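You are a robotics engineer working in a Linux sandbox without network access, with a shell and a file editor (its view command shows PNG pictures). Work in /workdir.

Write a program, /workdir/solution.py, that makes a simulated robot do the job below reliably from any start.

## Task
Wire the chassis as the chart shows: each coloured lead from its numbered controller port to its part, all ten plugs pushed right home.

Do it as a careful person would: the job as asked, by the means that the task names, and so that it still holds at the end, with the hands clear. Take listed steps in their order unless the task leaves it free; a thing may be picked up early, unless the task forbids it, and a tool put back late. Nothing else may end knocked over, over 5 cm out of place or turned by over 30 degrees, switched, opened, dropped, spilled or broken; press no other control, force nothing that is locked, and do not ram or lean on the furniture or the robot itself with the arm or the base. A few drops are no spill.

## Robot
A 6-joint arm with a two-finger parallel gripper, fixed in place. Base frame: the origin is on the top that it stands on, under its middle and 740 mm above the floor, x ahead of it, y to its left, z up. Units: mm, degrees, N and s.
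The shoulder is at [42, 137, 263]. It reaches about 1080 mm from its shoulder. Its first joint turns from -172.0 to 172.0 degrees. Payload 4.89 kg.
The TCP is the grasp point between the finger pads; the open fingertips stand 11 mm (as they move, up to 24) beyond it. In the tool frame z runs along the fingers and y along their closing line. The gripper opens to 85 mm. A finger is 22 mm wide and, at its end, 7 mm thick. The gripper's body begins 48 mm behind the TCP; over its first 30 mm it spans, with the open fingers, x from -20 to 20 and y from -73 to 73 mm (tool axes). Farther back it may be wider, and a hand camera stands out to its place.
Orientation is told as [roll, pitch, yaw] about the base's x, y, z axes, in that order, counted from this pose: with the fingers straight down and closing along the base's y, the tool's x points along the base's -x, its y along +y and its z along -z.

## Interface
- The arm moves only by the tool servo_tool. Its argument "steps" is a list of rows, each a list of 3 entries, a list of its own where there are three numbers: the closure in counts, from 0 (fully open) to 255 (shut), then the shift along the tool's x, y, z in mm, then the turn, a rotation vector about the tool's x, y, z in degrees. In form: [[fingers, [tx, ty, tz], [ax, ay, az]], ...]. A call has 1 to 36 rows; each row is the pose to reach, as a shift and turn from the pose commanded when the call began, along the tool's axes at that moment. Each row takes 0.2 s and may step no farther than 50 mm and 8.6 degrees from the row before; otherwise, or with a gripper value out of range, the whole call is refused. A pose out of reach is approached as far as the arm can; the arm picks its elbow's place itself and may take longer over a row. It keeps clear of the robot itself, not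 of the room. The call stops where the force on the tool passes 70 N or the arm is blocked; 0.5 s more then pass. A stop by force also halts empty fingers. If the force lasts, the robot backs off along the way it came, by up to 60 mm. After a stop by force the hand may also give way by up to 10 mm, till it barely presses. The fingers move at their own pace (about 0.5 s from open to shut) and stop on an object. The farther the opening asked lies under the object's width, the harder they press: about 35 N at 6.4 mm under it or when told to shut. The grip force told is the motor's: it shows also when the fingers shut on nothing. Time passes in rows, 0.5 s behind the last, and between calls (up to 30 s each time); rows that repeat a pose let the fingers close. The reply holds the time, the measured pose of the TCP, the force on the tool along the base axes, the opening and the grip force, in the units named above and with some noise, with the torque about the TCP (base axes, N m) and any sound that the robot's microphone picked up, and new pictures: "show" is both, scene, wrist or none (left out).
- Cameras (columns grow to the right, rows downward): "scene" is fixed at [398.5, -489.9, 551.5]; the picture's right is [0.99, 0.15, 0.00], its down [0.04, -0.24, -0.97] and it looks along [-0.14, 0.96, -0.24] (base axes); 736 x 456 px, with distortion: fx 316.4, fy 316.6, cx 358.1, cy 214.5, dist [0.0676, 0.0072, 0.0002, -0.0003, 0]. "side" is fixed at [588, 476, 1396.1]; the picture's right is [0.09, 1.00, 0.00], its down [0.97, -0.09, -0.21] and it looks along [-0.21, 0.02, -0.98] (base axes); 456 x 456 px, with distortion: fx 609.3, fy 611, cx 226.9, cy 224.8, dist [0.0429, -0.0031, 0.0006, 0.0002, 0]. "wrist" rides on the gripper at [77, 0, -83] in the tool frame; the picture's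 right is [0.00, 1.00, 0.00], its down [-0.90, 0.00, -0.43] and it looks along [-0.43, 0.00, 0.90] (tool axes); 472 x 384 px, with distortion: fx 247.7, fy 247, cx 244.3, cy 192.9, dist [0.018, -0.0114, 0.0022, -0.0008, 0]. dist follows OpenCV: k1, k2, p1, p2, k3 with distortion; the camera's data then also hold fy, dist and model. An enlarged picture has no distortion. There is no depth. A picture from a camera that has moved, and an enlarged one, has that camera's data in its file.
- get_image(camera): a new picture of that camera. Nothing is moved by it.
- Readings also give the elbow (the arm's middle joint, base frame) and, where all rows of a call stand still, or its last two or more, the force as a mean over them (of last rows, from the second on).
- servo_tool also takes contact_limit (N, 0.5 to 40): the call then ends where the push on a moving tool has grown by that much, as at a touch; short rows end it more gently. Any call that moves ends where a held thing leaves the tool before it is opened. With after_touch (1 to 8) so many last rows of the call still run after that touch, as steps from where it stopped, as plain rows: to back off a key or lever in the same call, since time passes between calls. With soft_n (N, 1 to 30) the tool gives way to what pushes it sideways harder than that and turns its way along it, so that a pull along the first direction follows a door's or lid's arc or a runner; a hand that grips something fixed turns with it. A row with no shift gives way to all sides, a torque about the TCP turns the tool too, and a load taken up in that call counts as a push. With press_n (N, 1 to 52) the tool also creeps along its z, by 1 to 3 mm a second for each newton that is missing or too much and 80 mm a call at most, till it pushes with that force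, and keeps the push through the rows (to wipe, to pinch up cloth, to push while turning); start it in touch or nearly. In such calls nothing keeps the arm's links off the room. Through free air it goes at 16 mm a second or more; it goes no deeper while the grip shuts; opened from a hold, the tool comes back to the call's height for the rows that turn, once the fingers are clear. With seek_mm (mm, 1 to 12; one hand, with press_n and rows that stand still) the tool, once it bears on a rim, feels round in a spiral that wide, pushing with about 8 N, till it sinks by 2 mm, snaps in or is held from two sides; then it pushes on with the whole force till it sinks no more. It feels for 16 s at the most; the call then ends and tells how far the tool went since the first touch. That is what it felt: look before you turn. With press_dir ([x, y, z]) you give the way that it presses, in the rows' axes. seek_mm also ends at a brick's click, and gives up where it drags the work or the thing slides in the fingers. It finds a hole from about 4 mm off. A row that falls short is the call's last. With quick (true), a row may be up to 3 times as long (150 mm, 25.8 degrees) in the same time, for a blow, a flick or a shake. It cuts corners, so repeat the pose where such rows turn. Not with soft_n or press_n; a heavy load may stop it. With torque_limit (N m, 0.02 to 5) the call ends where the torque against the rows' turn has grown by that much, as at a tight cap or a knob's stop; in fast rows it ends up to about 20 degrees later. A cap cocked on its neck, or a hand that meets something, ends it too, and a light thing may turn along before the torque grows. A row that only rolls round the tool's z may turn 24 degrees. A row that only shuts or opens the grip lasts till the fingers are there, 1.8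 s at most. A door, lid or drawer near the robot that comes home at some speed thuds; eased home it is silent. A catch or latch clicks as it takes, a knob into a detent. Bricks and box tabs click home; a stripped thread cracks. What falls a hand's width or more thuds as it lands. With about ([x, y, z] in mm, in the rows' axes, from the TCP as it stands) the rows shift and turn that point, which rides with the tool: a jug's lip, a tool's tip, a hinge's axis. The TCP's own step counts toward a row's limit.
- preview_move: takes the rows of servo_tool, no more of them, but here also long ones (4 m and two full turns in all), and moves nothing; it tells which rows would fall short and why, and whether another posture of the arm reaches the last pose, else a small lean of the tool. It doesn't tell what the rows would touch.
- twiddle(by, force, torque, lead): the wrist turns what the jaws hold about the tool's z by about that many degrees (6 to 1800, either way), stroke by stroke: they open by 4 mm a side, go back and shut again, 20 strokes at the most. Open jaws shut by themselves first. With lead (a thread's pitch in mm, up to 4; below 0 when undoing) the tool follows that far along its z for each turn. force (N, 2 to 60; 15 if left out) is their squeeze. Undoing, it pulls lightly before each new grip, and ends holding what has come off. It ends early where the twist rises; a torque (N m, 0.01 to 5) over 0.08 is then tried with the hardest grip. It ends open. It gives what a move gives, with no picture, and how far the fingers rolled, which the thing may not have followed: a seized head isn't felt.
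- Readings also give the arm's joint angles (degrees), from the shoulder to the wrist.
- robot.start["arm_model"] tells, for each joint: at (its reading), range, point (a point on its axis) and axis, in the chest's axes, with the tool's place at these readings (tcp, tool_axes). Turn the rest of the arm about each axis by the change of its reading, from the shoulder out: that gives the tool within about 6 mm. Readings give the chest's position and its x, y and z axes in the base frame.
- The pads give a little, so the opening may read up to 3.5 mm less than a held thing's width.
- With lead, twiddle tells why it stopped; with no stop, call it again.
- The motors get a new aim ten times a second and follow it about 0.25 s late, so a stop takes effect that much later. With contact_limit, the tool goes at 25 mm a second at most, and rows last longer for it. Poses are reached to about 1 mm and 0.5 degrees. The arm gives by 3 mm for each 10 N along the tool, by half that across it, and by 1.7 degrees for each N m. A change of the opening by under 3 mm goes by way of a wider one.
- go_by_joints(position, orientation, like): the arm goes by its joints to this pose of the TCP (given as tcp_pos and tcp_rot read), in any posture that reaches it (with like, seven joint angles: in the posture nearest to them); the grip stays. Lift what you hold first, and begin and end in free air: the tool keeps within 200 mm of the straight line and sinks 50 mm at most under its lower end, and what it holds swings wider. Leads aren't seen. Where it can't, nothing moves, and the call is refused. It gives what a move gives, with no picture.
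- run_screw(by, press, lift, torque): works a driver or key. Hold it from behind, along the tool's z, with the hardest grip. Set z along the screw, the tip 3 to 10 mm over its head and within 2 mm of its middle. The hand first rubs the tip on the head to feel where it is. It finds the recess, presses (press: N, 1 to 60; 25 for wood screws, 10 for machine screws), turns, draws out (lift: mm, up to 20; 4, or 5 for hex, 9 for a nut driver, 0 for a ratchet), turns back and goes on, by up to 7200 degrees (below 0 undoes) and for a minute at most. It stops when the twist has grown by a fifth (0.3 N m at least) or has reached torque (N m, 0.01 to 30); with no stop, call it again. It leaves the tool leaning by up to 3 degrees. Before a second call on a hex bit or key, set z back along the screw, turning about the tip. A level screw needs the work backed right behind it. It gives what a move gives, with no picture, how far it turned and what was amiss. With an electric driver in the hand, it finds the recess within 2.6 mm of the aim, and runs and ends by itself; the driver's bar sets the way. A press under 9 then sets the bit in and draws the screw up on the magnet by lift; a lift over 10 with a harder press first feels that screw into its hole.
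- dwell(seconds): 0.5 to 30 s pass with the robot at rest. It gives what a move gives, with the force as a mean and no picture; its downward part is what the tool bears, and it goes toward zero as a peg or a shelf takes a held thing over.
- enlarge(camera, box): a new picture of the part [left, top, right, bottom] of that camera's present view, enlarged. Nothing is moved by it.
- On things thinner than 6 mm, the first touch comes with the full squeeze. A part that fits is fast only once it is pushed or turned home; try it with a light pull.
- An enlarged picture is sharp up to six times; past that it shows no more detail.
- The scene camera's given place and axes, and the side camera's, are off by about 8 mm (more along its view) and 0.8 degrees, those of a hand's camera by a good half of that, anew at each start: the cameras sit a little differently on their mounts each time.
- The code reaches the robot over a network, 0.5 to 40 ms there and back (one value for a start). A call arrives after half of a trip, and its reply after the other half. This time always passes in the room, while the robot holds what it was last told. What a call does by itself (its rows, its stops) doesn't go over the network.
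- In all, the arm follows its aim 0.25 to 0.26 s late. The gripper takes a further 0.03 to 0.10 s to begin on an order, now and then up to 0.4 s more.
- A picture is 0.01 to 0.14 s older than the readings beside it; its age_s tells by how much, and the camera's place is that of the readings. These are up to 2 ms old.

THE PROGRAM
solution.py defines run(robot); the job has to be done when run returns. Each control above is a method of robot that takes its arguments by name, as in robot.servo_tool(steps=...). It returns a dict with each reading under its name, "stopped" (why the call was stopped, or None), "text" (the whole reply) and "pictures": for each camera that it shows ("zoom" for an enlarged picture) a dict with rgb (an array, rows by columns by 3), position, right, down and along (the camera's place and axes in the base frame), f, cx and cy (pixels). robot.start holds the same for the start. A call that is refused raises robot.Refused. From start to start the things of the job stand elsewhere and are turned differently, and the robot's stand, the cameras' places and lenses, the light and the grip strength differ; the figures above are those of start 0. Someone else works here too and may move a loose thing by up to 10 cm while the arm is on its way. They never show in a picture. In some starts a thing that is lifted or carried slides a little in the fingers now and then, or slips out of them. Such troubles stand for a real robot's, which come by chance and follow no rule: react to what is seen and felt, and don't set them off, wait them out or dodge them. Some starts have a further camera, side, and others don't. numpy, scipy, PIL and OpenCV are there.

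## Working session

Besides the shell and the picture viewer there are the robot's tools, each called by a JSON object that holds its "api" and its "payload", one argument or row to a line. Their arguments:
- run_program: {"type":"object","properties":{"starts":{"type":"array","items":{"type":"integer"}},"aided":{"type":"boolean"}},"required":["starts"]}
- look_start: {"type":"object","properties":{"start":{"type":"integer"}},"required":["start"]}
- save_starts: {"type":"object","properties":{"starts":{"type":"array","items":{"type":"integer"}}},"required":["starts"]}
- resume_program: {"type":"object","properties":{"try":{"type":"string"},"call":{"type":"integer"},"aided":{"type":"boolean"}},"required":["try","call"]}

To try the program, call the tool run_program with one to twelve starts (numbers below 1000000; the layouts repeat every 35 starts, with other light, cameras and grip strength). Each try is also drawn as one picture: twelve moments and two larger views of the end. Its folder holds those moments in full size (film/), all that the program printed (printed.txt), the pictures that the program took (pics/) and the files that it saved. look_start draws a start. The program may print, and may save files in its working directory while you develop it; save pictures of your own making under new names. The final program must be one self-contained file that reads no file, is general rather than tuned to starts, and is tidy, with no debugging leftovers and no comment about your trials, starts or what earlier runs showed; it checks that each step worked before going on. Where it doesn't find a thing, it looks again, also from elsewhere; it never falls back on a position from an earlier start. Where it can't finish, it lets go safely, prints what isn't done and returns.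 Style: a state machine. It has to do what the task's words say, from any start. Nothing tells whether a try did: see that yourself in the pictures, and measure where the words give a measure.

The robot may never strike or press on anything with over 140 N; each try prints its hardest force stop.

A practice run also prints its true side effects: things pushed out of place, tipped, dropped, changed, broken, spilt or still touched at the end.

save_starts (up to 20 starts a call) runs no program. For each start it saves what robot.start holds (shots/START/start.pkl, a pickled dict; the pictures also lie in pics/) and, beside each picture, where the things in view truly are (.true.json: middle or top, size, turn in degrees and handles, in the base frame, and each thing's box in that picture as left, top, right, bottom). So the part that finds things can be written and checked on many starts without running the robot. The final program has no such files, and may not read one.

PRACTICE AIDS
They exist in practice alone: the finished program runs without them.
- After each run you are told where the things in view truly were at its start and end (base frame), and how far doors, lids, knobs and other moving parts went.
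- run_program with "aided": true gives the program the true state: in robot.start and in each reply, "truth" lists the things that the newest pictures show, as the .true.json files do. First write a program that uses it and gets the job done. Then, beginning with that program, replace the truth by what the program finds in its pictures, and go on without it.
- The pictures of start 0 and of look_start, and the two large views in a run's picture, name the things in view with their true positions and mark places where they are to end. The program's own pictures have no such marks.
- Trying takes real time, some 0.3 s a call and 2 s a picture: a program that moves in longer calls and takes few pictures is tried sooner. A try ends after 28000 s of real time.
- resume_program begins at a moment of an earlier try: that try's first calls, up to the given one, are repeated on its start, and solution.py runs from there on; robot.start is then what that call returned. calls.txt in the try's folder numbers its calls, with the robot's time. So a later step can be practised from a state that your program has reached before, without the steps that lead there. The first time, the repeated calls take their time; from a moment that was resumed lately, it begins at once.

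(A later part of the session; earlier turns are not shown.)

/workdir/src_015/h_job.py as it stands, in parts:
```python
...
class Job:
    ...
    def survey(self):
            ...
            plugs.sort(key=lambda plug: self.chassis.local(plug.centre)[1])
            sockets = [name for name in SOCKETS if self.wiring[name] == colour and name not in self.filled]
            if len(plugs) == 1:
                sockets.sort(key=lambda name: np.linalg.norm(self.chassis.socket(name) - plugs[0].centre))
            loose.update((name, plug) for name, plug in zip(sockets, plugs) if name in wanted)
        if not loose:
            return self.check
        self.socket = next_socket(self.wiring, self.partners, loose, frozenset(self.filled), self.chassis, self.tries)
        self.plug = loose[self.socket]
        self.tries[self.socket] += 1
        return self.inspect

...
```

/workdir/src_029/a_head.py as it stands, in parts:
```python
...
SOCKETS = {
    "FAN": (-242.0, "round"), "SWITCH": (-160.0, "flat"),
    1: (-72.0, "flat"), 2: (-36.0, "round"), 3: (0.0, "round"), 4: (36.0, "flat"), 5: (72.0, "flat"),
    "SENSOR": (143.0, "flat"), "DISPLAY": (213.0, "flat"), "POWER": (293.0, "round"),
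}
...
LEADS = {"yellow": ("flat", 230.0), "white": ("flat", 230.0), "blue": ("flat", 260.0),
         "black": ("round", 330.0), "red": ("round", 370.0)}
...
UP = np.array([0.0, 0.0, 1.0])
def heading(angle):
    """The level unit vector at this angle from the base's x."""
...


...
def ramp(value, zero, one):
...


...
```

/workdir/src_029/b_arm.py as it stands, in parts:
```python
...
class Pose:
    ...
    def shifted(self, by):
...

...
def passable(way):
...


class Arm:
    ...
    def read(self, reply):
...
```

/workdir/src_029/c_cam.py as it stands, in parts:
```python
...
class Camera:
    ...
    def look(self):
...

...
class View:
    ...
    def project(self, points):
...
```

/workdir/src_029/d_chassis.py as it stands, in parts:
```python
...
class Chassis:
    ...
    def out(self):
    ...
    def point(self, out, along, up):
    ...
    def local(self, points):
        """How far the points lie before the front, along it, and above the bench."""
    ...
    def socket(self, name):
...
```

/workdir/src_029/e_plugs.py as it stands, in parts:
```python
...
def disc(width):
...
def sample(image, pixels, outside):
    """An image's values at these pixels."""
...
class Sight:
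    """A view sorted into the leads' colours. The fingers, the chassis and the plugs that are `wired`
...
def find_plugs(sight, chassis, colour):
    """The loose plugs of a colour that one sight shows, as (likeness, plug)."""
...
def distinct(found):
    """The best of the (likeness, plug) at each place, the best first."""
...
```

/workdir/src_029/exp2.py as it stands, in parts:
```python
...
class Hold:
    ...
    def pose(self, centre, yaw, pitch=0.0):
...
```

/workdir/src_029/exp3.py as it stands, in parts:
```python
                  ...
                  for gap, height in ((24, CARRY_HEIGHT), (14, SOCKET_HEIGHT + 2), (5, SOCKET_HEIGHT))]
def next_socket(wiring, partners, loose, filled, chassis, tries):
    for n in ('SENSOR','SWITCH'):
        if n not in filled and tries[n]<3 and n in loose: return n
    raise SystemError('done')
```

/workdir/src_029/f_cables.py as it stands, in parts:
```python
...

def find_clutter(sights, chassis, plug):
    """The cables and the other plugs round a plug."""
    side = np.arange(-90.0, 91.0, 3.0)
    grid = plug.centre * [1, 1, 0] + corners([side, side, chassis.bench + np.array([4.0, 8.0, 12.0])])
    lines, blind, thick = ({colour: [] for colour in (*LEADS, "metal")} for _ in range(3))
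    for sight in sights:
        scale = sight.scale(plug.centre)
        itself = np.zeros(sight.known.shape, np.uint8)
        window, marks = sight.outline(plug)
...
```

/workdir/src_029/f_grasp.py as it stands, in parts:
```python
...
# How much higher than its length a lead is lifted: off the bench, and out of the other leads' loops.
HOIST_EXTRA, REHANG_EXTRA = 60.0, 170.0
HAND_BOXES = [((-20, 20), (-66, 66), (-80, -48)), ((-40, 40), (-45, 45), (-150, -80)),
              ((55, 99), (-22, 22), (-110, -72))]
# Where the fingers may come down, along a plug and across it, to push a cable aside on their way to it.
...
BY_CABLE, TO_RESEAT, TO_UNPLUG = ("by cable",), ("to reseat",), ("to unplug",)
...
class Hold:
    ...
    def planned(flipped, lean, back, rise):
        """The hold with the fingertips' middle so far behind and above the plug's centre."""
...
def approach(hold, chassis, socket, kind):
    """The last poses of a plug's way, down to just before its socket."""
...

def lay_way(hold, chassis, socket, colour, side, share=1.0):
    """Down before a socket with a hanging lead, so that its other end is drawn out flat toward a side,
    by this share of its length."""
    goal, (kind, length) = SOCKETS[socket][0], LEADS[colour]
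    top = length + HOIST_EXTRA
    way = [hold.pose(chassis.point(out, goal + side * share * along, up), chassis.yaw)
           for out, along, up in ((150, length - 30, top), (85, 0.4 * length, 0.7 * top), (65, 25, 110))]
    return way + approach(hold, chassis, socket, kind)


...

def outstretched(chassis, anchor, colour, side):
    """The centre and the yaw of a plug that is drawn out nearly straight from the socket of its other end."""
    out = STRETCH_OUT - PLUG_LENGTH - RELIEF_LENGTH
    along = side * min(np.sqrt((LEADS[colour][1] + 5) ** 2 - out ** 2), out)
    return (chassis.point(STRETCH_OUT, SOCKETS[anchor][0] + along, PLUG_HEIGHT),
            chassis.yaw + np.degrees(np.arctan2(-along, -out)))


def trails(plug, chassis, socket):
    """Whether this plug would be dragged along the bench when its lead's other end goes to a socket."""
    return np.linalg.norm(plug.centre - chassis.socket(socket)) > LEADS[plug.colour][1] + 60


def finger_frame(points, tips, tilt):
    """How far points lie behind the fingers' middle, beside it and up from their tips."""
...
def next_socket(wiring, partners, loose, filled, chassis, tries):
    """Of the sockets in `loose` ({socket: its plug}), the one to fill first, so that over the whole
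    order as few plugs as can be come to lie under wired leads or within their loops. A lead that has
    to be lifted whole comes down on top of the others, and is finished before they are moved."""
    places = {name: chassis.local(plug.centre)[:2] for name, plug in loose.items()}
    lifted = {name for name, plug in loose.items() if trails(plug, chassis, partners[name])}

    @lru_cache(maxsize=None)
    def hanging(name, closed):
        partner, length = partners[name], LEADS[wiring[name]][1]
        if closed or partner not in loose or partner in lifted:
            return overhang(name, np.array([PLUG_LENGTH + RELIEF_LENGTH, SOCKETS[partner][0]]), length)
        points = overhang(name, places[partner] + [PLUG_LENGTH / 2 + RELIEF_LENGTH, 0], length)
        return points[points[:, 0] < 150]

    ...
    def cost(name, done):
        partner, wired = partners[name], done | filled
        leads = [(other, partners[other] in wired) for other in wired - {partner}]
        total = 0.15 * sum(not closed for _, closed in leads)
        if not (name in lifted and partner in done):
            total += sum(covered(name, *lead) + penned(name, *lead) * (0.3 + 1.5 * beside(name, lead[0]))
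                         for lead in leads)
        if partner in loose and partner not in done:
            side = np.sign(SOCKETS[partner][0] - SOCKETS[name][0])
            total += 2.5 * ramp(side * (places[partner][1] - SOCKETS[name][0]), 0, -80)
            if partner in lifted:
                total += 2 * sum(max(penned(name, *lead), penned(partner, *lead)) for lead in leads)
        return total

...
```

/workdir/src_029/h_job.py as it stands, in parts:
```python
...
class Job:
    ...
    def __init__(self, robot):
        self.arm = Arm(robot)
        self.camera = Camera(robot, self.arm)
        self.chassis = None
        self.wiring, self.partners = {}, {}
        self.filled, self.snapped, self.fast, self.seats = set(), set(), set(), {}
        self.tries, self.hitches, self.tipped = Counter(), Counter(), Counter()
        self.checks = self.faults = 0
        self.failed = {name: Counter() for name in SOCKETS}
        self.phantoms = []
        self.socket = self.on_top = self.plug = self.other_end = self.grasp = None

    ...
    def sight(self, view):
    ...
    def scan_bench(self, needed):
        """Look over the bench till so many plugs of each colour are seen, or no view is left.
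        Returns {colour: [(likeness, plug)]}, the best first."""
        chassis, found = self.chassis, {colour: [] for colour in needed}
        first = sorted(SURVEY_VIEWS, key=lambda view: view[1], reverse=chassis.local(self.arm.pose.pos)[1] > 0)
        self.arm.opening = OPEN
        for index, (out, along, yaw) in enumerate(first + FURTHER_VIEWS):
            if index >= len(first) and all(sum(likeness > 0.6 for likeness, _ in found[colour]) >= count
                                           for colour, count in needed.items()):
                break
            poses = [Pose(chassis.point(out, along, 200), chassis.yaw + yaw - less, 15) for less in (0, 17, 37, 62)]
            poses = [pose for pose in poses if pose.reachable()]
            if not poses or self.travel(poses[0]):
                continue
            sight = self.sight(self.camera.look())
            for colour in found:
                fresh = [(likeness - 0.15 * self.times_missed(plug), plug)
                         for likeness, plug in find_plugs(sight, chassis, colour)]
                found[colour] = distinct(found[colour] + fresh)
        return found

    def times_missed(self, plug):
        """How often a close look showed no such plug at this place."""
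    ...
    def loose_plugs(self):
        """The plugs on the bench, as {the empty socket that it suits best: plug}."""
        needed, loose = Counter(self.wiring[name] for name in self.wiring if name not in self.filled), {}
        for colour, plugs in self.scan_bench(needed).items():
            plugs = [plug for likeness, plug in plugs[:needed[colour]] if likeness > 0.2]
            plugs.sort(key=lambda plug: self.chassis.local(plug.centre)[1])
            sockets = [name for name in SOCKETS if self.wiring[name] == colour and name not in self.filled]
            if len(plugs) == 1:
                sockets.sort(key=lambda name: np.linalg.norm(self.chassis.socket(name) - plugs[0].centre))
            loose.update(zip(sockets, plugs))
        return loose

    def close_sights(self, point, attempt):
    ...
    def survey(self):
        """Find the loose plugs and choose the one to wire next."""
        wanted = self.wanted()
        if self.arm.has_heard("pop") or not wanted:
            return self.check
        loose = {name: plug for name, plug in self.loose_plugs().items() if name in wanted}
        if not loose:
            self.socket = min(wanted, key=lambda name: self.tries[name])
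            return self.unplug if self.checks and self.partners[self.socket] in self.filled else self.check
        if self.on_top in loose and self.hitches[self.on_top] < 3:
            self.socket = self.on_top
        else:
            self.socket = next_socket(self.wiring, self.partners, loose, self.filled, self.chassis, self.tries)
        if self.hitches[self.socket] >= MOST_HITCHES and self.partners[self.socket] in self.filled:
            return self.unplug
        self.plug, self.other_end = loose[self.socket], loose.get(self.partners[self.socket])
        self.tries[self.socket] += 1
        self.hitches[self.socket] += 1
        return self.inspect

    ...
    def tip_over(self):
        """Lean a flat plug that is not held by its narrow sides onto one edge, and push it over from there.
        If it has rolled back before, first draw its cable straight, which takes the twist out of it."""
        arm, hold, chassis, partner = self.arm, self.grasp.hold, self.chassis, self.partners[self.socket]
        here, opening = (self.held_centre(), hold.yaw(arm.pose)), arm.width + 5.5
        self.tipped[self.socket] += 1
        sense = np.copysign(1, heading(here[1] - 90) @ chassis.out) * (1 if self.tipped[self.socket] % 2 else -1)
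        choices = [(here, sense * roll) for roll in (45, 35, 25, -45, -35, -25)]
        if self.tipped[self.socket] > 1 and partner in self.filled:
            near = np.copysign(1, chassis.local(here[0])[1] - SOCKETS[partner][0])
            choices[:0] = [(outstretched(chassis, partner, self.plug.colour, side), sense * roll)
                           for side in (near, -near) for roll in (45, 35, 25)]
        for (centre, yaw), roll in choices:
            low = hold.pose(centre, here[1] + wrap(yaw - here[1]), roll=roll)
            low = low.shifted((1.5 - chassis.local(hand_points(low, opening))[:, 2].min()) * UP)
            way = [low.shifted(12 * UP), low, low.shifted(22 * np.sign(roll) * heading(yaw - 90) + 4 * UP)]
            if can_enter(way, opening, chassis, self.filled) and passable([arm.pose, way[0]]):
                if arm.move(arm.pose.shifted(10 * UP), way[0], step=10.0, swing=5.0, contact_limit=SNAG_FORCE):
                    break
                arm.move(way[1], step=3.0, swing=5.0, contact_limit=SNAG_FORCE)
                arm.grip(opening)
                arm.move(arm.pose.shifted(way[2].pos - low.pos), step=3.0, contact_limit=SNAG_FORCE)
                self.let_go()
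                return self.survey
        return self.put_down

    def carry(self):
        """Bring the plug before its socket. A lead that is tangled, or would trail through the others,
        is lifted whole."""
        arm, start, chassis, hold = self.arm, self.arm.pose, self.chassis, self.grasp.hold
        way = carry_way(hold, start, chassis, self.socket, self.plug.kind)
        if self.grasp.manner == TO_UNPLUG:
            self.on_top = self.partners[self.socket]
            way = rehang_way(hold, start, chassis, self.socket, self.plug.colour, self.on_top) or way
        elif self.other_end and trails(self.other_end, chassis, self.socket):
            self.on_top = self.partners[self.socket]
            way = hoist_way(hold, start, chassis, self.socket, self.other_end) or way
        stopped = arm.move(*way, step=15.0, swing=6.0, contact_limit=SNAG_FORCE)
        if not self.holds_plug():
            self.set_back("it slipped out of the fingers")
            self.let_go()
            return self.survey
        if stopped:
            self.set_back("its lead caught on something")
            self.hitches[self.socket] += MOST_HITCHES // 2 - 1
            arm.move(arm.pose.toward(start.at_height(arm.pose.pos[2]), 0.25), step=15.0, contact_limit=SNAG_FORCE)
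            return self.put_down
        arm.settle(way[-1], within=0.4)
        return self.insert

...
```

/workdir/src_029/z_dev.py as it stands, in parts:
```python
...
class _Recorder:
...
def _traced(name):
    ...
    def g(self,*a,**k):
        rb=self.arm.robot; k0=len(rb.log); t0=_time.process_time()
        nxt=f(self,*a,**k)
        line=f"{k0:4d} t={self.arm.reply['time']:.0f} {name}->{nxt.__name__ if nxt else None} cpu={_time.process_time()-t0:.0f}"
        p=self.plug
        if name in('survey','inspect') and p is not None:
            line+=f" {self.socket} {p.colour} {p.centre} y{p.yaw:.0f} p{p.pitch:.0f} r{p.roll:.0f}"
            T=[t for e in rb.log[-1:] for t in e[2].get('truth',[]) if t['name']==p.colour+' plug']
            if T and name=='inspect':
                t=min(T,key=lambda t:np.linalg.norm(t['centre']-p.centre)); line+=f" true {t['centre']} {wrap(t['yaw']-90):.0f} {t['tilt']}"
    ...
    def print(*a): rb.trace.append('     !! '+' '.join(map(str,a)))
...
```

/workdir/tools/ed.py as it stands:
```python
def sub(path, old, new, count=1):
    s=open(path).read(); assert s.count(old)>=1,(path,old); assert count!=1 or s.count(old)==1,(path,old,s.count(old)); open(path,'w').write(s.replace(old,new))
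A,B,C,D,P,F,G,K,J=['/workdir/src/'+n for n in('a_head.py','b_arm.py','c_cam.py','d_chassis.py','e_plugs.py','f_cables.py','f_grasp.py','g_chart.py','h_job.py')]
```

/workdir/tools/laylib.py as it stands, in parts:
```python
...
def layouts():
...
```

```bash
cd /workdir && cat > /tmp/e.py <<'E'
exec(open('tools/ed.py').read())
sub(F,'''def find_clutter(''','''def is_pinned(sight, plug, other_end):
    """Whether another lead lies over this plug's cable, and nearer to it than to the other end.
    None if the sight doesn't show both ends."""
    scale, share = sight.scale(plug.centre), sight.shares[plug.colour]
    own = ((share > 0.5) & sight.known).astype(np.uint8)
    labels = cv2.connectedComponents(own)[1]
    near, far = sample(labels, sight.view.project(np.array([plug.centre, other_end.centre])), 0)
    if not near or not far:
        return None
    cable = cv2.dilate(cv2.morphologyEx(own, cv2.MORPH_OPEN, disc(9 * scale)), disc(4 * scale)) == 0
    beside_others = cv2.dilate((sight.others - share > 0.5).astype(np.uint8), disc(6 * scale)) > 0
    short, long = (cable & (labels == label) for label in (near, far))
    return short.sum() < 0.7 * long.sum() and (short & beside_others).any() and (long & beside_others).any()


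def find_clutter(''')
E
python /tmp/e.py; cat > /tmp/z.py <<'E'
exec(open('/workdir/tools/laylib.py').read())
for d,n,ch,VS in layouts():
    SS=[Sight(v,85,ch) for v in VS]; out=[]
    for c in ('yellow','white','red','blue'):
        f=[]
        for S in SS: f=distinct(f+find_plugs(S,ch,c))
        P=sorted([p for l,p in f[:2]],key=lambda p:ch.local(p.centre)[1])
        if len(P)<2: continue
        for i in (0,1):
            r=[is_pinned(S,P[i],P[1-i]) for S in SS]
            if any(r): out.append(f'{c}{i+1}:'+''.join('-' if x is None else str(int(x)) for x in r))
    if out: print(n,d[5:],out)
E
time python /tmp/z.py
```

```text
0 025_start105 ['red1:-10']
1 025_start106 ['white2:--1']
1 026_start141 ['white2:--1']
1 027_start296451 ['white2:--1']
2 024_start72 ['red2:-01']
4 025_start109 ['yellow2:1--', 'red1:-11']
5 025_start110 ['red1:-01']
8 025_start113 ['red2:-01']
9 024_start79 ['red2:-01']
9 027_start751284 ['red2:-01']
10 024_start80 ['red2:-11']
10 027_start795350 ['white1:-10', 'red2:-11']
11 024_start81 ['red2:-01']
12 024_start82 ['yellow1:10-']
12 027_start968602 ['yellow1:10-']
13 024_start83 ['red2:-01']
14 025_start119 ['blue1:01-']
15 024_start85 ['yellow1:11-', 'white1:-10', 'red2:-11']
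15 027_start717900 ['yellow1:11-', 'white1:-10', 'red2:-11']
16 025_start121 ['red2:-01']
17 024_start87 ['white2:--1', 'red2:-01']
17 027_start854227 ['white2:--1', 'red2:-01']
18 024_start88 ['red1:-10']
18 027_start414698 ['red1:-10']
20 024_start90 ['red1:-10']
20 027_start611400 ['red1:-10', 'red2:-01']
21 025_start126 ['red1:110', 'red2:001']
22 025_start127 ['red2:-01']
23 025_start128 ['red1:-10', 'red2:-01']
23 027_start36773 ['red1:-10', 'red2:-01']
24 026_start129 ['red2:-01']
25 026_start130 ['red2:-01']
26 026_start131 ['red2:-01']
28 026_start133 ['red1:-11']
28 027_start915488 ['red1:-11']
29 026_start134 ['red2:-01']
30 026_start135 ['red1:-11']
32 026_start137 ['red1:-10', 'red2:-01']
33 026_start138 ['red2:-01']
real	1m41.464s
user	1m41.779s
sys	0m1.576s
```

```bash
cd /workdir && cat > /tmp/e.py <<'E'
exec(open('tools/ed.py').read())
s=open(F).read(); i=s.index('def is_pinned'); j=s.index('def find_clutter')
s=s[:i]+'''def is_pinned(sight, plug, other_end):
    """Whether a sight shows another lead lying over this plug's cable, nearer to it than to the other end."""
    scale, share = sight.scale(plug.centre), sight.shares[plug.colour]
    own = ((share > 0.5) & sight.known).astype(np.uint8)
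    labels = cv2.connectedComponents(own)[1]
    ends = sample(labels, sight.view.project(np.array([plug.centre, other_end.centre])), 0)
    thin = cv2.dilate(cv2.morphologyEx(own, cv2.MORPH_OPEN, disc(9 * scale)), disc(4 * scale)) == 0
    near, far = ((thin & (labels == end)).astype(np.uint8) for end in ends)
    between = (cv2.dilate(near, disc(20 * scale)) & cv2.dilate(far, disc(20 * scale))) > 0
    crossing = np.sum(between & sight.known & (sight.others - share > 0.5)) / scale ** 2
    return ends.all() and near.sum() < 0.7 * far.sum() and crossing > 15


'''+s[j:]
open(F,'w').write(s)
E
python /tmp/e.py; time python /tmp/z.py
```

```text
0 025_start105 ['red1:010']
1 025_start106 ['white2:001']
1 026_start141 ['white2:001']
1 027_start296451 ['white2:001']
4 025_start109 ['yellow2:100', 'red1:011']
5 025_start110 ['red1:001']
15 024_start85 ['yellow1:110', 'red2:010']
15 027_start717900 ['yellow1:110', 'red2:010']
17 024_start87 ['white2:001']
17 027_start854227 ['white2:001']
20 024_start90 ['red1:010']
20 027_start611400 ['red1:010']
21 025_start126 ['red1:010']
23 025_start128 ['red1:010']
23 027_start36773 ['red1:010']
28 026_start133 ['red1:011']
28 027_start915488 ['red1:011']
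30 026_start135 ['red1:001']
real	1m31.955s
user	1m32.598s
sys	0m1.789s
```

```bash
cd /workdir && cat > /tmp/e.py <<'E'
exec(open('tools/ed.py').read())
s=open(G).read(); i=s.index('def lay_way'); j=s.index('def outstretched')
s=s[:i]+'''def lay_way(hold, chassis, socket, colour, partner, share):
    """Down before a socket with a hanging lead, so that its other end is drawn out flat toward that end's
    own socket, by this share of its length. Bent that way, the lead is not twisted."""
    goal, (kind, length) = SOCKETS[socket][0], LEADS[colour]
    top, side = length + HOIST_EXTRA, np.sign(SOCKETS[partner][0] - goal)
    way = [hold.pose(chassis.point(out, goal + side * share * along, up), chassis.yaw)
           for out, along, up in ((150, length - 30, top), (85, 0.4 * length, 0.7 * top), (65, 25, 110))]
    return way + approach(hold, chassis, socket, kind)


def hoist_way(hold, start, chassis, socket, colour, partner):
    """From the bench up till the whole lead hangs, and down before a socket; None where it is out of reach."""
    rise = LEADS[colour][1] + HOIST_EXTRA - chassis.local(start.place(hold.centre))[2]
    for share in LAY_SHARES:
        way = [start.shifted(rise * UP)] + lay_way(hold, chassis, socket, colour, partner, share)
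        if passable([start] + way):
            return way
    return None


def rehang_way(hold, start, chassis, socket, colour, partner):
    """From a socket up till the whole lead hangs well above the others, and back to that socket;
    None where it is out of reach."""
    goal, top = SOCKETS[socket][0], LEADS[colour][1] + REHANG_EXTRA
    for share, inward in itertools.product(LAY_SHARES, (0, 60, 120, 180, 240)):
        way = [hold.pose(chassis.point(*place), chassis.yaw)
               for place in ((85, goal, 130), (110, goal - np.sign(goal) * inward, top))]
        way += lay_way(hold, chassis, socket, colour, partner, share)
        if passable([start] + way):
            return way
    return None


'''+s[j:]
open(G,'w').write(s)
sub(G,'''HOIST_EXTRA, REHANG_EXTRA = 60.0, 170.0
''','''HOIST_EXTRA, REHANG_EXTRA = 60.0, 170.0
LAY_SHARES = (1.0, 0.8, 0.6, 0.4)
''')
sub(G,'''def trails(plug, chassis, socket):
    """Whether this plug would be dragged along the bench when its lead's other end goes to a socket."""
    return np.linalg.norm(plug.centre - chassis.socket(socket)) > LEADS[plug.colour][1] + 60


''','')
sub(G,'''def next_socket(wiring, partners, loose, filled, chassis, tries):''','''def ends_to_lift(partners, loose, chassis, sights):
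    """Of the sockets in `loose` ({socket: its plug}): those whose plug is to hang from the other end when that
    is wired first, since it would trail through the other leads; and those whose plug should not be the one
    that lifts its lead, since it would wind it round a lead that lies over it."""
    pairs = [(name, partners[name]) for name in loose if partners[name] in loose]
    trailing = {name for name, partner in pairs
                if np.linalg.norm(loose[name].centre - chassis.socket(partner)) > LEADS[loose[name].colour][1] + 60}
    pinned = {name for name, partner in pairs
              if partner in trailing and any(is_pinned(sight, loose[name], loose[partner]) for sight in sights)}
    return trailing | pinned, pinned


def next_socket(wiring, partners, loose, lifted, pinned, filled, chassis, tries):''')
sub(G,'''    lifted = {name for name, plug in loose.items() if trails(plug, chassis, partners[name])}
''','')
sub(G,'''            total += 2.5 * ramp(side * (places[partner][1] - SOCKETS[name][0]), 0, -80)
''','''            total += 2.5 * ramp(side * (places[partner][1] - SOCKETS[name][0]), 0, -80) + 8 * (name in pinned)
''')
sub(J,'''        Returns {colour: [(likeness, plug)]}, the best first."""
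        chassis, found = self.chassis, {colour: [] for colour in needed}''','''        Returns {colour: [(likeness, plug)]}, the best first, and the sights."""
        chassis, found, sights = self.chassis, {colour: [] for colour in needed}, []''')
sub(J,'''            sight = self.sight(self.camera.look())
            for colour in found:
                fresh = [(likeness - 0.15 * self.times_missed(plug), plug)
                         for likeness, plug in find_plugs(sight, chassis, colour)]
                found[colour] = distinct(found[colour] + fresh)
        return found
''','''            sights.append(self.sight(self.camera.look()))
            for colour in found:
                fresh = [(likeness - 0.15 * self.times_missed(plug), plug)
                         for likeness, plug in find_plugs(sights[-1], chassis, colour)]
                found[colour] = distinct(found[colour] + fresh)
        return found, sights
''')
sub(J,'''        """The plugs on the bench, as {the empty socket that it suits best: plug}."""
        needed, loose = Counter(self.wiring[name] for name in self.wiring if name not in self.filled), {}
        for colour, plugs in self.scan_bench(needed).items():
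''','''        """The plugs on the bench, as {the empty socket that it suits best: plug}, and the sights of it."""
        needed, loose = Counter(self.wiring[name] for name in self.wiring if name not in self.filled), {}
        found, sights = self.scan_bench(needed)
        for colour, plugs in found.items():
''')
sub(J,'''            loose.update(zip(sockets, plugs))
        return loose
''','''            loose.update(zip(sockets, plugs))
        return loose, sights
''')
sub(J,'''        loose = {name: plug for name, plug in self.loose_plugs().items() if name in wanted}
''','''        loose, sights = self.loose_plugs()
        loose = {name: plug for name, plug in loose.items() if name in wanted}
''')
sub(J,'''        if self.on_top in loose and self.hitches[self.on_top] < 3:
            self.socket = self.on_top
        else:
            self.socket = next_socket(self.wiring, self.partners, loose, self.filled, self.chassis, self.tries)
''','''        self.lifted, pinned = ends_to_lift(self.partners, loose, self.chassis, sights)
        if self.on_top in loose and self.hitches[self.on_top] < 3:
            self.socket = self.on_top
        else:
            self.socket = next_socket(self.wiring, self.partners, loose, self.lifted, pinned, self.filled,
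                                      self.chassis, self.tries)
''')
sub(J,'''        self.plug, self.other_end = loose[self.socket], loose.get(self.partners[self.socket])
''','''        self.plug = loose[self.socket]
''')
sub(J,'''        self.phantoms = []
        self.socket = self.on_top = self.plug = self.other_end = self.grasp = None''','''        self.phantoms, self.lifted = [], set()
        self.socket = self.on_top = self.plug = self.grasp = None''')
sub(J,'''        if self.grasp.manner == TO_UNPLUG:
            self.on_top = self.partners[self.socket]
            way = rehang_way(hold, start, chassis, self.socket, self.plug.colour, self.on_top) or way
        elif self.other_end and trails(self.other_end, chassis, self.socket):
            self.on_top = self.partners[self.socket]
            way = hoist_way(hold, start, chassis, self.socket, self.other_end) or way
''','''        if self.grasp.manner == TO_UNPLUG or self.partners[self.socket] in self.lifted:
            self.on_top = self.partners[self.socket]
            lifting = rehang_way if self.grasp.manner == TO_UNPLUG else hoist_way
            way = lifting(hold, start, chassis, self.socket, self.plug.colour, self.on_top) or way
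''')
sub(J,'''        self.tipped[self.socket] += 1
        sense = np.copysign(1, heading(here[1] - 90) @ chassis.out) * (1 if self.tipped[self.socket] % 2 else -1)
        choices = [(here, sense * roll) for roll in (45, 35, 25, -45, -35, -25)]
        if self.tipped[self.socket] > 1 and partner in self.filled:
            near = np.copysign(1, chassis.local(here[0])[1] - SOCKETS[partner][0])
            choices[:0] = [(outstretched(chassis, partner, self.plug.colour, side), sense * roll)
                           for side in (near, -near) for roll in (45, 35, 25)]
        for (centre, yaw), roll in choices:
''','''        before, places = self.tipped[self.socket], [here]
        self.tipped[self.socket] += 1
        if before and partner in self.filled:
            side = np.sign(SOCKETS[self.socket][0] - SOCKETS[partner][0]) * (1 if before % 4 in (1, 2) else -1)
            places[:0] = [outstretched(chassis, partner, self.plug.colour, each) for each in (side, -side)]
        for (centre, yaw), sense, lean in itertools.product(places, (1, -1), (45, 35, 25)):
            roll = sense * (-1) ** before * np.copysign(lean, heading(yaw - 90) @ chassis.out)
''')
sub(J,'''        If it has rolled back before, first draw its cable straight, which takes the twist out of it."""''',
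'''        If it has rolled back before, draw its cable out straight, and change the way that it is tipped."""''')
sub('/workdir/src/z_dev.py','''        nxt=f(self,*a,**k)
''','''        nxt=f(self,*a,**k)
        if name=='survey' and self.arm.reply['time']>2000: nxt=self.finish
''')
E
python /tmp/e.py && ./build.sh && cat tools/order.py | head -30
```

```text
1793 solution.py
exec(open('/workdir/tools/insp.py').read().split("if __name__")[0])
import json
ch=Chassis(np.array([214.5,498,48.]),0.)
W={'yellow':('SWITCH',1),'black':('FAN',2),'red':(3,'POWER'),'white':(4,'SENSOR'),'blue':(5,'DISPLAY')}
for d in sorted(glob.glob('/workdir/shots/*'),key=lambda d:int(d.split('/')[-1])):
    Pl={}
    for f in glob.glob(d+'/pics/*.true.json'):
        J=json.load(open(f)); J=J if isinstance(J,list) else J.get('things',J)
        for t in J:
            if t['name'].endswith('plug'): Pl[(t['name'],tuple(t['centre']))]=t
    L=sorted(true_plugs(list(Pl.values())),key=lambda p:p[1][1]); line=d.split('/')[-1].ljust(3)
    for LINK in map(float,sys.argv[1:]):
        loose={W[c][sum(q[0]==c for q in L[:i])]:Plug(c,pt,phi) for i,(c,pt,phi,_) in enumerate(L)}; filled=set(); out=[]; top=None
        while loose:
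            s=top if top in loose else next_socket(WIR,PAR,loose,frozenset(filled),ch,Counter()); p=loose.pop(s); tag=str(s)[:3]
            pl=ch.local(p.centre)[:2]
            for o in filled-{PAR[s]}:
                h=overhang(o,np.array([38,SOCKETS[PAR[o]][0]]) if PAR[o] in filled or trails(loose[PAR[o]],ch,o) else ch.local(loose[PAR[o]].centre)[:2]+[24,0],LEADS[WIR[o]][1]); h=h[h[:,0]<(150 if PAR[o] in loose else 999)]; o_,a_=(h-pl).T
                if np.linalg.norm(h-pl,axis=1).min()<25: tag+='*'
                elif np.max(ramp(np.abs(a_),35,15)*ramp(o_,-35,-10))>.5 and (SOCKETS[o][0]>SOCKETS[s][0])==(SOCKETS[PAR[o]][0]>SOCKETS[s][0]): tag+='@'
            out.append(tag); filled.add(s)
            if PAR[s] in loose and trails(loose[PAR[s]],ch,s): top=PAR[s]; out[-1]+='^'; loose[PAR[s]]=replace(loose[PAR[s]],centre=ch.point(190,SOCKETS[s][0]+100*np.sign(SOCKETS[PAR[s]][0]-SOCKETS[s][0]),7))
        line+=' | '+' '.join(out).ljust(42)
    print(line)
```

```bash
cd /workdir && cat > /tmp/z.py <<'E'
exec(open('/workdir/tools/laylib.py').read())
W={'yellow':('SWITCH',1),'black':('FAN',2),'red':(3,'POWER'),'white':(4,'SENSOR'),'blue':(5,'DISPLAY')}
WIR={s:c for c,p in W.items() for s in p}; PAR={p[i]:p[1-i] for p in W.values() for i in (0,1)}
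seen=set()
for d,n,ch,VS in layouts():
    if n not in (1,4,15,17,18,28) or n in seen: continue
    seen.add(n)
    SS=[Sight(v,85,ch) for v in VS]; loose={}
    for c in W:
        f=[]
        for S in SS: f=distinct(f+find_plugs(S,ch,c))
        loose.update(zip(W[c],sorted([p for l,p in f[:2]],key=lambda p:ch.local(p.centre)[1])))
    filled=set(); top=None; out=[]
    while loose:
        lifted,pinned=ends_to_lift(PAR,loose,ch,SS)
        s=top if top in loose else next_socket(WIR,PAR,loose,lifted,pinned,filled,ch,Counter()); p=loose.pop(s); filled.add(s); out.append(str(s)[:3])
        if PAR[s] in lifted:
            top=PAR[s]; h=Hold.planned(False,15,1,-5); st=h.pose(p.centre,p.yaw); w=hoist_way(h,st,ch,s,p.colour,top)
            out[-1]+='^'+(str(ch.local(w[1].place(h.centre)).round()) if w else 'NONE')
            loose[top]=replace(loose[top],centre=ch.point(190,SOCKETS[s][0]+180*np.sign(SOCKETS[top][0]-SOCKETS[s][0]),7))
    print(n,' '.join(out))
E
python /tmp/z.py
```

```text
1 FAN 3 2 SWI^[150.  40. 290.] 1 POW 4^NONE SEN 5 DIS
4 FAN 3 2 SWI^[150.  40. 290.] 1 5 DIS POW SEN^NONE 4
15 SEN^NONE 4 FAN 3 1^[ 150. -272.  290.] SWI POW 2 5 DIS
17 3 2 SWI^[150.  40. 290.] 1 POW 4^NONE SEN FAN 5 DIS
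18 3 SWI^[150.  40. 290.] 1 5 POW DIS SEN^NONE 4 FAN 2
28 FAN 3 2 SWI^[150.  40. 290.] 1 5 DIS POW SEN^[150. -57. 290.] 4
```

{"api": "run_program", "payload": {
  "starts": [717900,190,225,192,227,176,414698,179],
  "aided": true
}}

```text
start 717900: the program ran to its end; ended at 710 s after 366 calls; force stops 0; side effects: none; picture: runs/030_start717900/film.png
truly, at the start (base frame, mm): yellow lead middle [363.0, 633.0, 6.0]; yellow plug middle [274.0, 651.0, 7.0], turned 56.0 degrees; yellow plug middle [311.0, 710.0, 7.0], turned 57.0 degrees; black lead middle [424.0, 414.0, 3.0]; black plug middle [312.0, 386.0, 7.0], turned 76.0 degrees; black plug middle [339.0, 493.0, 7.0], turned 76.0 degrees; red lead middle [399.0, 513.0, 5.0]; red plug middle [290.0, 426.0, 7.0], turned 93.0 degrees; red plug middle [282.0, 581.0, 8.0], turned 98.0 degrees; white lead middle [349.0, 280.0, 3.0]; white plug middle [261.0, 246.0, 7.0], turned 89.0 degrees; white plug middle [262.0, 316.0, 7.0], turned 90.0 degrees; blue lead middle [382.0, 859.0, 3.0]; blue plug middle [301.0, 793.0, 7.0], turned 107.0 degrees; blue plug middle [278.0, 870.0, 7.0], turned 107.0 degrees; wiring chart middle [-35.0, 555.0, 133.0], turned 84.0 degrees
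truly, at the end (base frame, mm): yellow lead middle [307.0, 382.0, 29.0]; yellow plug middle [228.0, 338.0, 49.0], turned 91.0 degrees; yellow plug middle [228.0, 426.0, 49.0], turned 90.0 degrees; black lead middle [320.0, 359.0, 33.0]; black plug middle [230.0, 256.0, 49.0], turned 90.0 degrees; black plug middle [230.0, 462.0, 49.0], turned 90.0 degrees; red lead middle [317.0, 644.0, 25.0]; red plug middle [230.0, 498.0, 48.0], turned 90.0 degrees; red plug middle [229.0, 791.0, 49.0], turned 90.0 degrees; white lead middle [312.0, 584.0, 35.0]; white plug middle [228.0, 534.0, 48.0], turned 89.0 degrees; white plug middle [228.0, 640.0, 48.0], turned 89.0 degrees; blue lead middle [319.0, 641.0, 36.0]; blue plug middle [228.0, 570.0, 49.0], turned 90.0 degrees; blue plug middle [228.0, 711.0, 49.0], turned 90.0 degrees
0 setbacks; ['     !! All ten plugs are home.'] 1033 s

start 190: the program ran to its end; ended at 1593 s after 829 calls; force stops 0; side effects: none; picture: runs/030_start190/film.png
truly, at the start (base frame, mm): yellow lead middle [363.0, 633.0, 6.0]; yellow plug middle [274.0, 651.0, 7.0], turned 56.0 degrees; yellow plug middle [311.0, 710.0, 7.0], turned 57.0 degrees; black lead middle [424.0, 414.0, 3.0]; black plug middle [312.0, 386.0, 7.0], turned 76.0 degrees; black plug middle [339.0, 493.0, 7.0], turned 76.0 degrees; red lead middle [399.0, 513.0, 5.0]; red plug middle [290.0, 426.0, 7.0], turned 93.0 degrees; red plug middle [282.0, 581.0, 8.0], turned 98.0 degrees; white lead middle [349.0, 280.0, 3.0]; white plug middle [261.0, 246.0, 7.0], turned 89.0 degrees; white plug middle [262.0, 316.0, 7.0], turned 90.0 degrees; blue lead middle [382.0, 859.0, 3.0]; blue plug middle [301.0, 793.0, 7.0], turned 107.0 degrees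; blue plug middle [278.0, 870.0, 7.0], turned 107.0 degrees; wiring chart middle [-35.0, 555.0, 133.0], turned 84.0 degrees
truly, at the end (base frame, mm): yellow lead middle [308.0, 381.0, 28.0]; yellow plug middle [228.0, 338.0, 49.0], turned 90.0 degrees; yellow plug middle [227.0, 426.0, 48.0], turned 90.0 degrees; black lead middle [320.0, 359.0, 33.0]; black plug middle [230.0, 256.0, 49.0], turned 90.0 degrees; black plug middle [230.0, 462.0, 49.0], turned 90.0 degrees; red lead middle [318.0, 645.0, 27.0]; red plug middle [230.0, 498.0, 48.0], turned 91.0 degrees; red plug middle [229.0, 791.0, 49.0], turned 89.0 degrees; white lead middle [312.0, 591.0, 36.0]; white plug middle [228.0, 534.0, 48.0], turned 91.0 degrees; white plug middle [227.0, 641.0, 49.0], turned 90.0 degrees; blue lead middle [246.0, 645.0, 78.0]; blue plug middle [228.0, 570.0, 49.0], turned 90.0 degrees; blue plug middle [228.0, 710.0, 48.0], turned -92.0 degrees
14 setbacks; ['     !! All ten plugs are home.'] 2413 s

start 225: the program ran to its end; ended at 697 s after 354 calls; force stops 0; side effects: none; picture: runs/030_start225/film.png
truly, at the start (base frame, mm): yellow lead middle [363.0, 633.0, 6.0]; yellow plug middle [274.0, 651.0, 7.0], turned 56.0 degrees; yellow plug middle [311.0, 710.0, 7.0], turned 57.0 degrees; black lead middle [424.0, 414.0, 3.0]; black plug middle [312.0, 386.0, 7.0], turned 76.0 degrees; black plug middle [339.0, 493.0, 7.0], turned 76.0 degrees; red lead middle [399.0, 513.0, 5.0]; red plug middle [290.0, 426.0, 7.0], turned 93.0 degrees; red plug middle [282.0, 581.0, 8.0], turned 98.0 degrees; white lead middle [349.0, 280.0, 3.0]; white plug middle [261.0, 246.0, 7.0], turned 89.0 degrees; white plug middle [262.0,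 316.0, 7.0], turned 90.0 degrees; blue lead middle [382.0, 859.0, 3.0]; blue plug middle [301.0, 793.0, 7.0], turned 107.0 degrees; blue plug middle [278.0, 870.0, 7.0], turned 107.0 degrees
truly, at the end (base frame, mm): yellow lead middle [309.0, 381.0, 31.0]; yellow plug middle [228.0, 338.0, 49.0], turned 90.0 degrees; yellow plug middle [228.0, 426.0, 49.0], turned 90.0 degrees; black lead middle [320.0, 359.0, 33.0]; black plug middle [230.0, 256.0, 49.0], turned 91.0 degrees; black plug middle [230.0, 462.0, 49.0], turned 90.0 degrees; red lead middle [312.0, 637.0, 22.0]; red plug middle [229.0, 498.0, 49.0], turned 90.0 degrees; red plug middle [229.0, 791.0, 49.0], turned 90.0 degrees; white lead middle [308.0, 593.0, 27.0]; white plug middle [228.0, 534.0, 48.0], turned 90.0 degrees; white plug middle [228.0, 642.0, 48.0], turned 92.0 degrees; blue lead middle [319.0, 641.0, 35.0]; blue plug middle [228.0, 570.0, 49.0], turned 90.0 degrees; blue plug middle [228.0, 711.0, 49.0], turned 90.0 degrees
0 setbacks; ['     !! All ten plugs are home.'] 1021 s

start 192: the program ran to its end; ended at 699 s after 347 calls; force stops 0; side effects: none; picture: runs/030_start192/film.png
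truly, at the start (base frame, mm): yellow lead middle [345.0, 730.0, 3.0]; yellow plug middle [290.0, 657.0, 7.0], turned 121.0 degrees; yellow plug middle [254.0, 716.0, 7.0], turned 121.0 degrees; black lead middle [350.0, 347.0, 4.0]; black plug middle [256.0, 283.0, 7.0], turned 97.0 degrees; black plug middle [243.0, 392.0, 7.0], turned 97.0 degrees; red lead middle [388.0, 540.0, 3.0]; red plug middle [301.0, 431.0, 7.0], turned 106.0 degrees; red plug middle [256.0, 585.0, 7.0], turned 106.0 degrees; white lead middle [435.0, 287.0, 3.0]; white plug middle [359.0, 230.0, 7.0], turned 105.0 degrees; white plug middle [341.0, 298.0, 7.0], turned 105.0 degrees; blue lead middle [381.0, 823.0, 3.0]; blue plug middle [283.0, 787.0, 7.0], turned 88.0 degrees; blue plug middle [286.0, 867.0, 7.0], turned 88.0 degrees; wiring chart middle [-33.0, 529.0, 133.0], turned 93.0 degrees
truly, at the end (base frame, mm): yellow lead middle [310.0, 382.0, 33.0]; yellow plug middle [228.0, 338.0, 49.0], turned 90.0 degrees; yellow plug middle [227.0, 426.0, 48.0], turned 90.0 degrees; black lead middle [319.0, 356.0, 35.0]; black plug middle [230.0, 256.0, 49.0], turned 90.0 degrees; black plug middle [230.0, 462.0, 49.0], turned 89.0 degrees; red lead middle [316.0, 642.0, 23.0]; red plug middle [230.0, 498.0, 48.0], turned 91.0 degrees; red plug middle [229.0, 791.0, 49.0], turned 90.0 degrees; white lead middle [311.0, 587.0, 35.0]; white plug middle [228.0, 534.0, 48.0], turned 89.0 degrees; white plug middle [227.0, 641.0, 48.0], turned 90.0 degrees; blue lead middle [320.0, 640.0, 38.0]; blue plug middle [227.0, 570.0, 48.0], turned 90.0 degrees; blue plug middle [228.0, 711.0, 49.0], turned 89.0 degrees
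0 setbacks; ['     !! All ten plugs are home.'] 1032 s

start 227: the program ran to its end; ended at 696 s after 356 calls; force stops 0; side effects: none; picture: runs/030_start227/film.png
truly, at the start (base frame, mm): yellow lead middle [344.0, 731.0, 3.0]; yellow plug middle [289.0, 657.0, 7.0], turned 121.0 degrees; yellow plug middle [253.0, 717.0, 7.0], turned 121.0 degrees; black lead middle [349.0, 347.0, 4.0]; black plug middle [256.0, 283.0, 7.0], turned 97.0 degrees; black plug middle [242.0, 392.0, 7.0], turned 97.0 degrees; red lead middle [387.0, 540.0, 3.0]; red plug middle [300.0, 431.0, 7.0], turned 106.0 degrees; red plug middle [255.0, 585.0, 7.0], turned 106.0 degrees; white lead middle [434.0, 287.0, 3.0]; white plug middle [358.0, 231.0, 7.0], turned 105.0 degrees; white plug middle [340.0, 298.0, 7.0], turned 105.0 degrees; blue lead middle [380.0, 824.0, 3.0]; blue plug middle [282.0, 787.0, 7.0], turned 88.0 degrees; blue plug middle [285.0, 867.0, 7.0], turned 88.0 degrees
truly, at the end (base frame, mm): yellow lead middle [309.0, 381.0, 34.0]; yellow plug middle [227.0, 338.0, 49.0], turned 90.0 degrees; yellow plug middle [227.0, 426.0, 49.0], turned 90.0 degrees; black lead middle [319.0, 359.0, 34.0]; black plug middle [229.0, 256.0, 49.0], turned 90.0 degrees; black plug middle [229.0, 462.0, 49.0], turned 89.0 degrees; red lead middle [315.0, 639.0, 22.0]; red plug middle [229.0, 498.0, 48.0], turned 90.0 degrees; red plug middle [229.0, 791.0, 48.0], turned 90.0 degrees; white lead middle [310.0, 587.0, 35.0]; white plug middle [227.0, 534.0, 49.0], turned 90.0 degrees; white plug middle [226.0, 641.0, 49.0], turned 90.0 degrees; blue lead middle [318.0, 641.0, 37.0]; blue plug middle [227.0, 570.0, 49.0], turned 90.0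 degrees; blue plug middle [226.0, 711.0, 49.0], turned 90.0 degrees
0 setbacks; ['     !! All ten plugs are home.'] 1075 s

start 176: the program ran to its end; ended at 689 s after 335 calls; force stops 0; side effects: none; picture: runs/030_start176/film.png
truly, at the start (base frame, mm): yellow lead middle [409.0, 715.0, 3.0]; yellow plug middle [339.0, 664.0, 7.0], turned 111.0 degrees; yellow plug middle [314.0, 730.0, 7.0], turned 111.0 degrees; black lead middle [458.0, 310.0, 5.0]; black plug middle [346.0, 300.0, 7.0], turned 65.0 degrees; black plug middle [385.0, 402.0, 7.0], turned 68.0 degrees; red lead middle [378.0, 482.0, 3.0]; red plug middle [242.0, 433.0, 7.0], turned 72.0 degrees; red plug middle [293.0, 585.0, 7.0], turned 72.0 degrees; white lead middle [435.0, 219.0, 4.0]; white plug middle [345.0, 182.0, 7.0], turned 90.0 degrees; white plug middle [351.0, 245.0, 8.0], turned 99.0 degrees; blue lead middle [477.0, 795.0, 3.0]; blue plug middle [383.0, 751.0, 7.0], turned 93.0 degrees; blue plug middle [379.0, 831.0, 7.0], turned 93.0 degrees
truly, at the end (base frame, mm): yellow lead middle [309.0, 372.0, 34.0]; yellow plug middle [228.0, 338.0, 49.0], turned 90.0 degrees; yellow plug middle [228.0, 426.0, 49.0], turned 90.0 degrees; black lead middle [321.0, 358.0, 34.0]; black plug middle [229.0, 256.0, 48.0], turned 91.0 degrees; black plug middle [230.0, 462.0, 49.0], turned 89.0 degrees; red lead middle [315.0, 649.0, 22.0]; red plug middle [230.0, 498.0, 48.0], turned 90.0 degrees; red plug middle [229.0, 791.0, 49.0], turned 89.0 degrees; white lead middle [309.0, 586.0, 29.0]; white plug middle [228.0, 534.0, 49.0], turned 90.0 degrees; white plug middle [228.0, 641.0, 49.0], turned 90.0 degrees; blue lead middle [319.0,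 641.0, 35.0]; blue plug middle [228.0, 570.0, 49.0], turned 90.0 degrees; blue plug middle [228.0, 711.0, 49.0], turned 90.0 degrees
0 setbacks; ['     !! All ten plugs are home.'] 1040 s

start 414698: the program ran to its end; ended at 876 s after 442 calls; force stops 0; side effects: none; picture: runs/030_start414698/film.png
truly, at the start (base frame, mm): yellow lead middle [441.0, 612.0, 3.0]; yellow plug middle [360.0, 569.0, 7.0], turned 96.0 degrees; yellow plug middle [352.0, 638.0, 7.0], turned 96.0 degrees; black lead middle [454.0, 389.0, 5.0]; black plug middle [350.0, 342.0, 7.0], turned 85.0 degrees; black plug middle [356.0, 452.0, 7.0], turned 86.0 degrees; red lead middle [399.0, 390.0, 3.0]; red plug middle [263.0, 362.0, 7.0], turned 67.0 degrees; red plug middle [327.0, 509.0, 7.0], turned 67.0 degrees; white lead middle [352.0, 205.0, 3.0]; white plug middle [268.0, 162.0, 7.0], turned 95.0 degrees; white plug middle [262.0, 232.0, 7.0], turned 95.0 degrees; blue lead middle [384.0, 858.0, 3.0]; blue plug middle [330.0, 769.0, 7.0], turned 126.0 degrees; blue plug middle [283.0, 834.0, 7.0], turned 126.0 degrees
truly, at the end (base frame, mm): yellow lead middle [310.0, 383.0, 35.0]; yellow plug middle [228.0, 338.0, 48.0], turned 91.0 degrees; yellow plug middle [228.0, 426.0, 49.0], turned 90.0 degrees; black lead middle [307.0, 382.0, 28.0]; black plug middle [230.0, 256.0, 48.0], turned 92.0 degrees; black plug middle [229.0, 463.0, 48.0], turned 92.0 degrees; red lead middle [301.0, 617.0, 39.0]; red plug middle [229.0, 497.0, 48.0], turned 88.0 degrees; red plug middle [230.0, 790.0, 49.0], turned 87.0 degrees; white lead middle [313.0, 592.0, 40.0]; white plug middle [228.0, 534.0, 47.0], turned 91.0 degrees; white plug middle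 [228.0, 641.0, 49.0], turned 90.0 degrees; blue lead middle [317.0, 641.0, 29.0]; blue plug middle [228.0, 570.0, 48.0], turned 91.0 degrees; blue plug middle [228.0, 711.0, 48.0], turned 90.0 degrees
1 setbacks; ['     !! All ten plugs are home.'] 1316 s

start 179: the program ran to its end; ended at 685 s after 348 calls; force stops 0; side effects: none; picture: runs/030_start179/film.png
truly, at the start (base frame, mm): yellow lead middle [405.0, 688.0, 3.0]; yellow plug middle [318.0, 657.0, 7.0], turned 88.0 degrees; yellow plug middle [321.0, 727.0, 7.0], turned 88.0 degrees; black lead middle [406.0, 285.0, 4.0]; black plug middle [292.0, 267.0, 7.0], turned 70.0 degrees; black plug middle [328.0, 371.0, 7.0], turned 71.0 degrees; red lead middle [381.0, 404.0, 3.0]; red plug middle [253.0, 350.0, 7.0], turned 78.0 degrees; red plug middle [286.0, 506.0, 7.0], turned 78.0 degrees; white lead middle [361.0, 165.0, 3.0]; white plug middle [283.0, 112.0, 7.0], turned 103.0 degrees; white plug middle [267.0, 180.0, 7.0], turned 103.0 degrees; blue lead middle [350.0, 754.0, 8.0]; blue plug middle [251.0, 726.0, 7.0], turned 84.0 degrees; blue plug middle [260.0, 806.0, 7.0], turned 84.0 degrees
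truly, at the end (base frame, mm): yellow lead middle [309.0, 384.0, 34.0]; yellow plug middle [227.0, 339.0, 49.0], turned 91.0 degrees; yellow plug middle [227.0, 426.0, 49.0], turned 90.0 degrees; black lead middle [308.0, 383.0, 39.0]; black plug middle [229.0, 256.0, 48.0], turned 91.0 degrees; black plug middle [228.0, 463.0, 48.0], turned 92.0 degrees; red lead middle [302.0, 618.0, 39.0]; red plug middle [229.0, 498.0, 49.0], turned 89.0 degrees; red plug middle [228.0, 790.0, 49.0], turned 87.0 degrees; white lead middle [312.0, 588.0, 41.0]; white plug middle [227.0, 534.0, 49.0], turned 90.0 degrees; white plug middle [226.0, 641.0, 49.0], turned 90.0 degrees; blue lead middle [314.0, 642.0, 28.0]; blue plug middle [227.0, 571.0, 48.0], turned 92.0 degrees; blue plug middle [226.0, 711.0, 49.0], turned 89.0 degrees
0 setbacks; ['     !! All ten plugs are home.'] 1039 s
```

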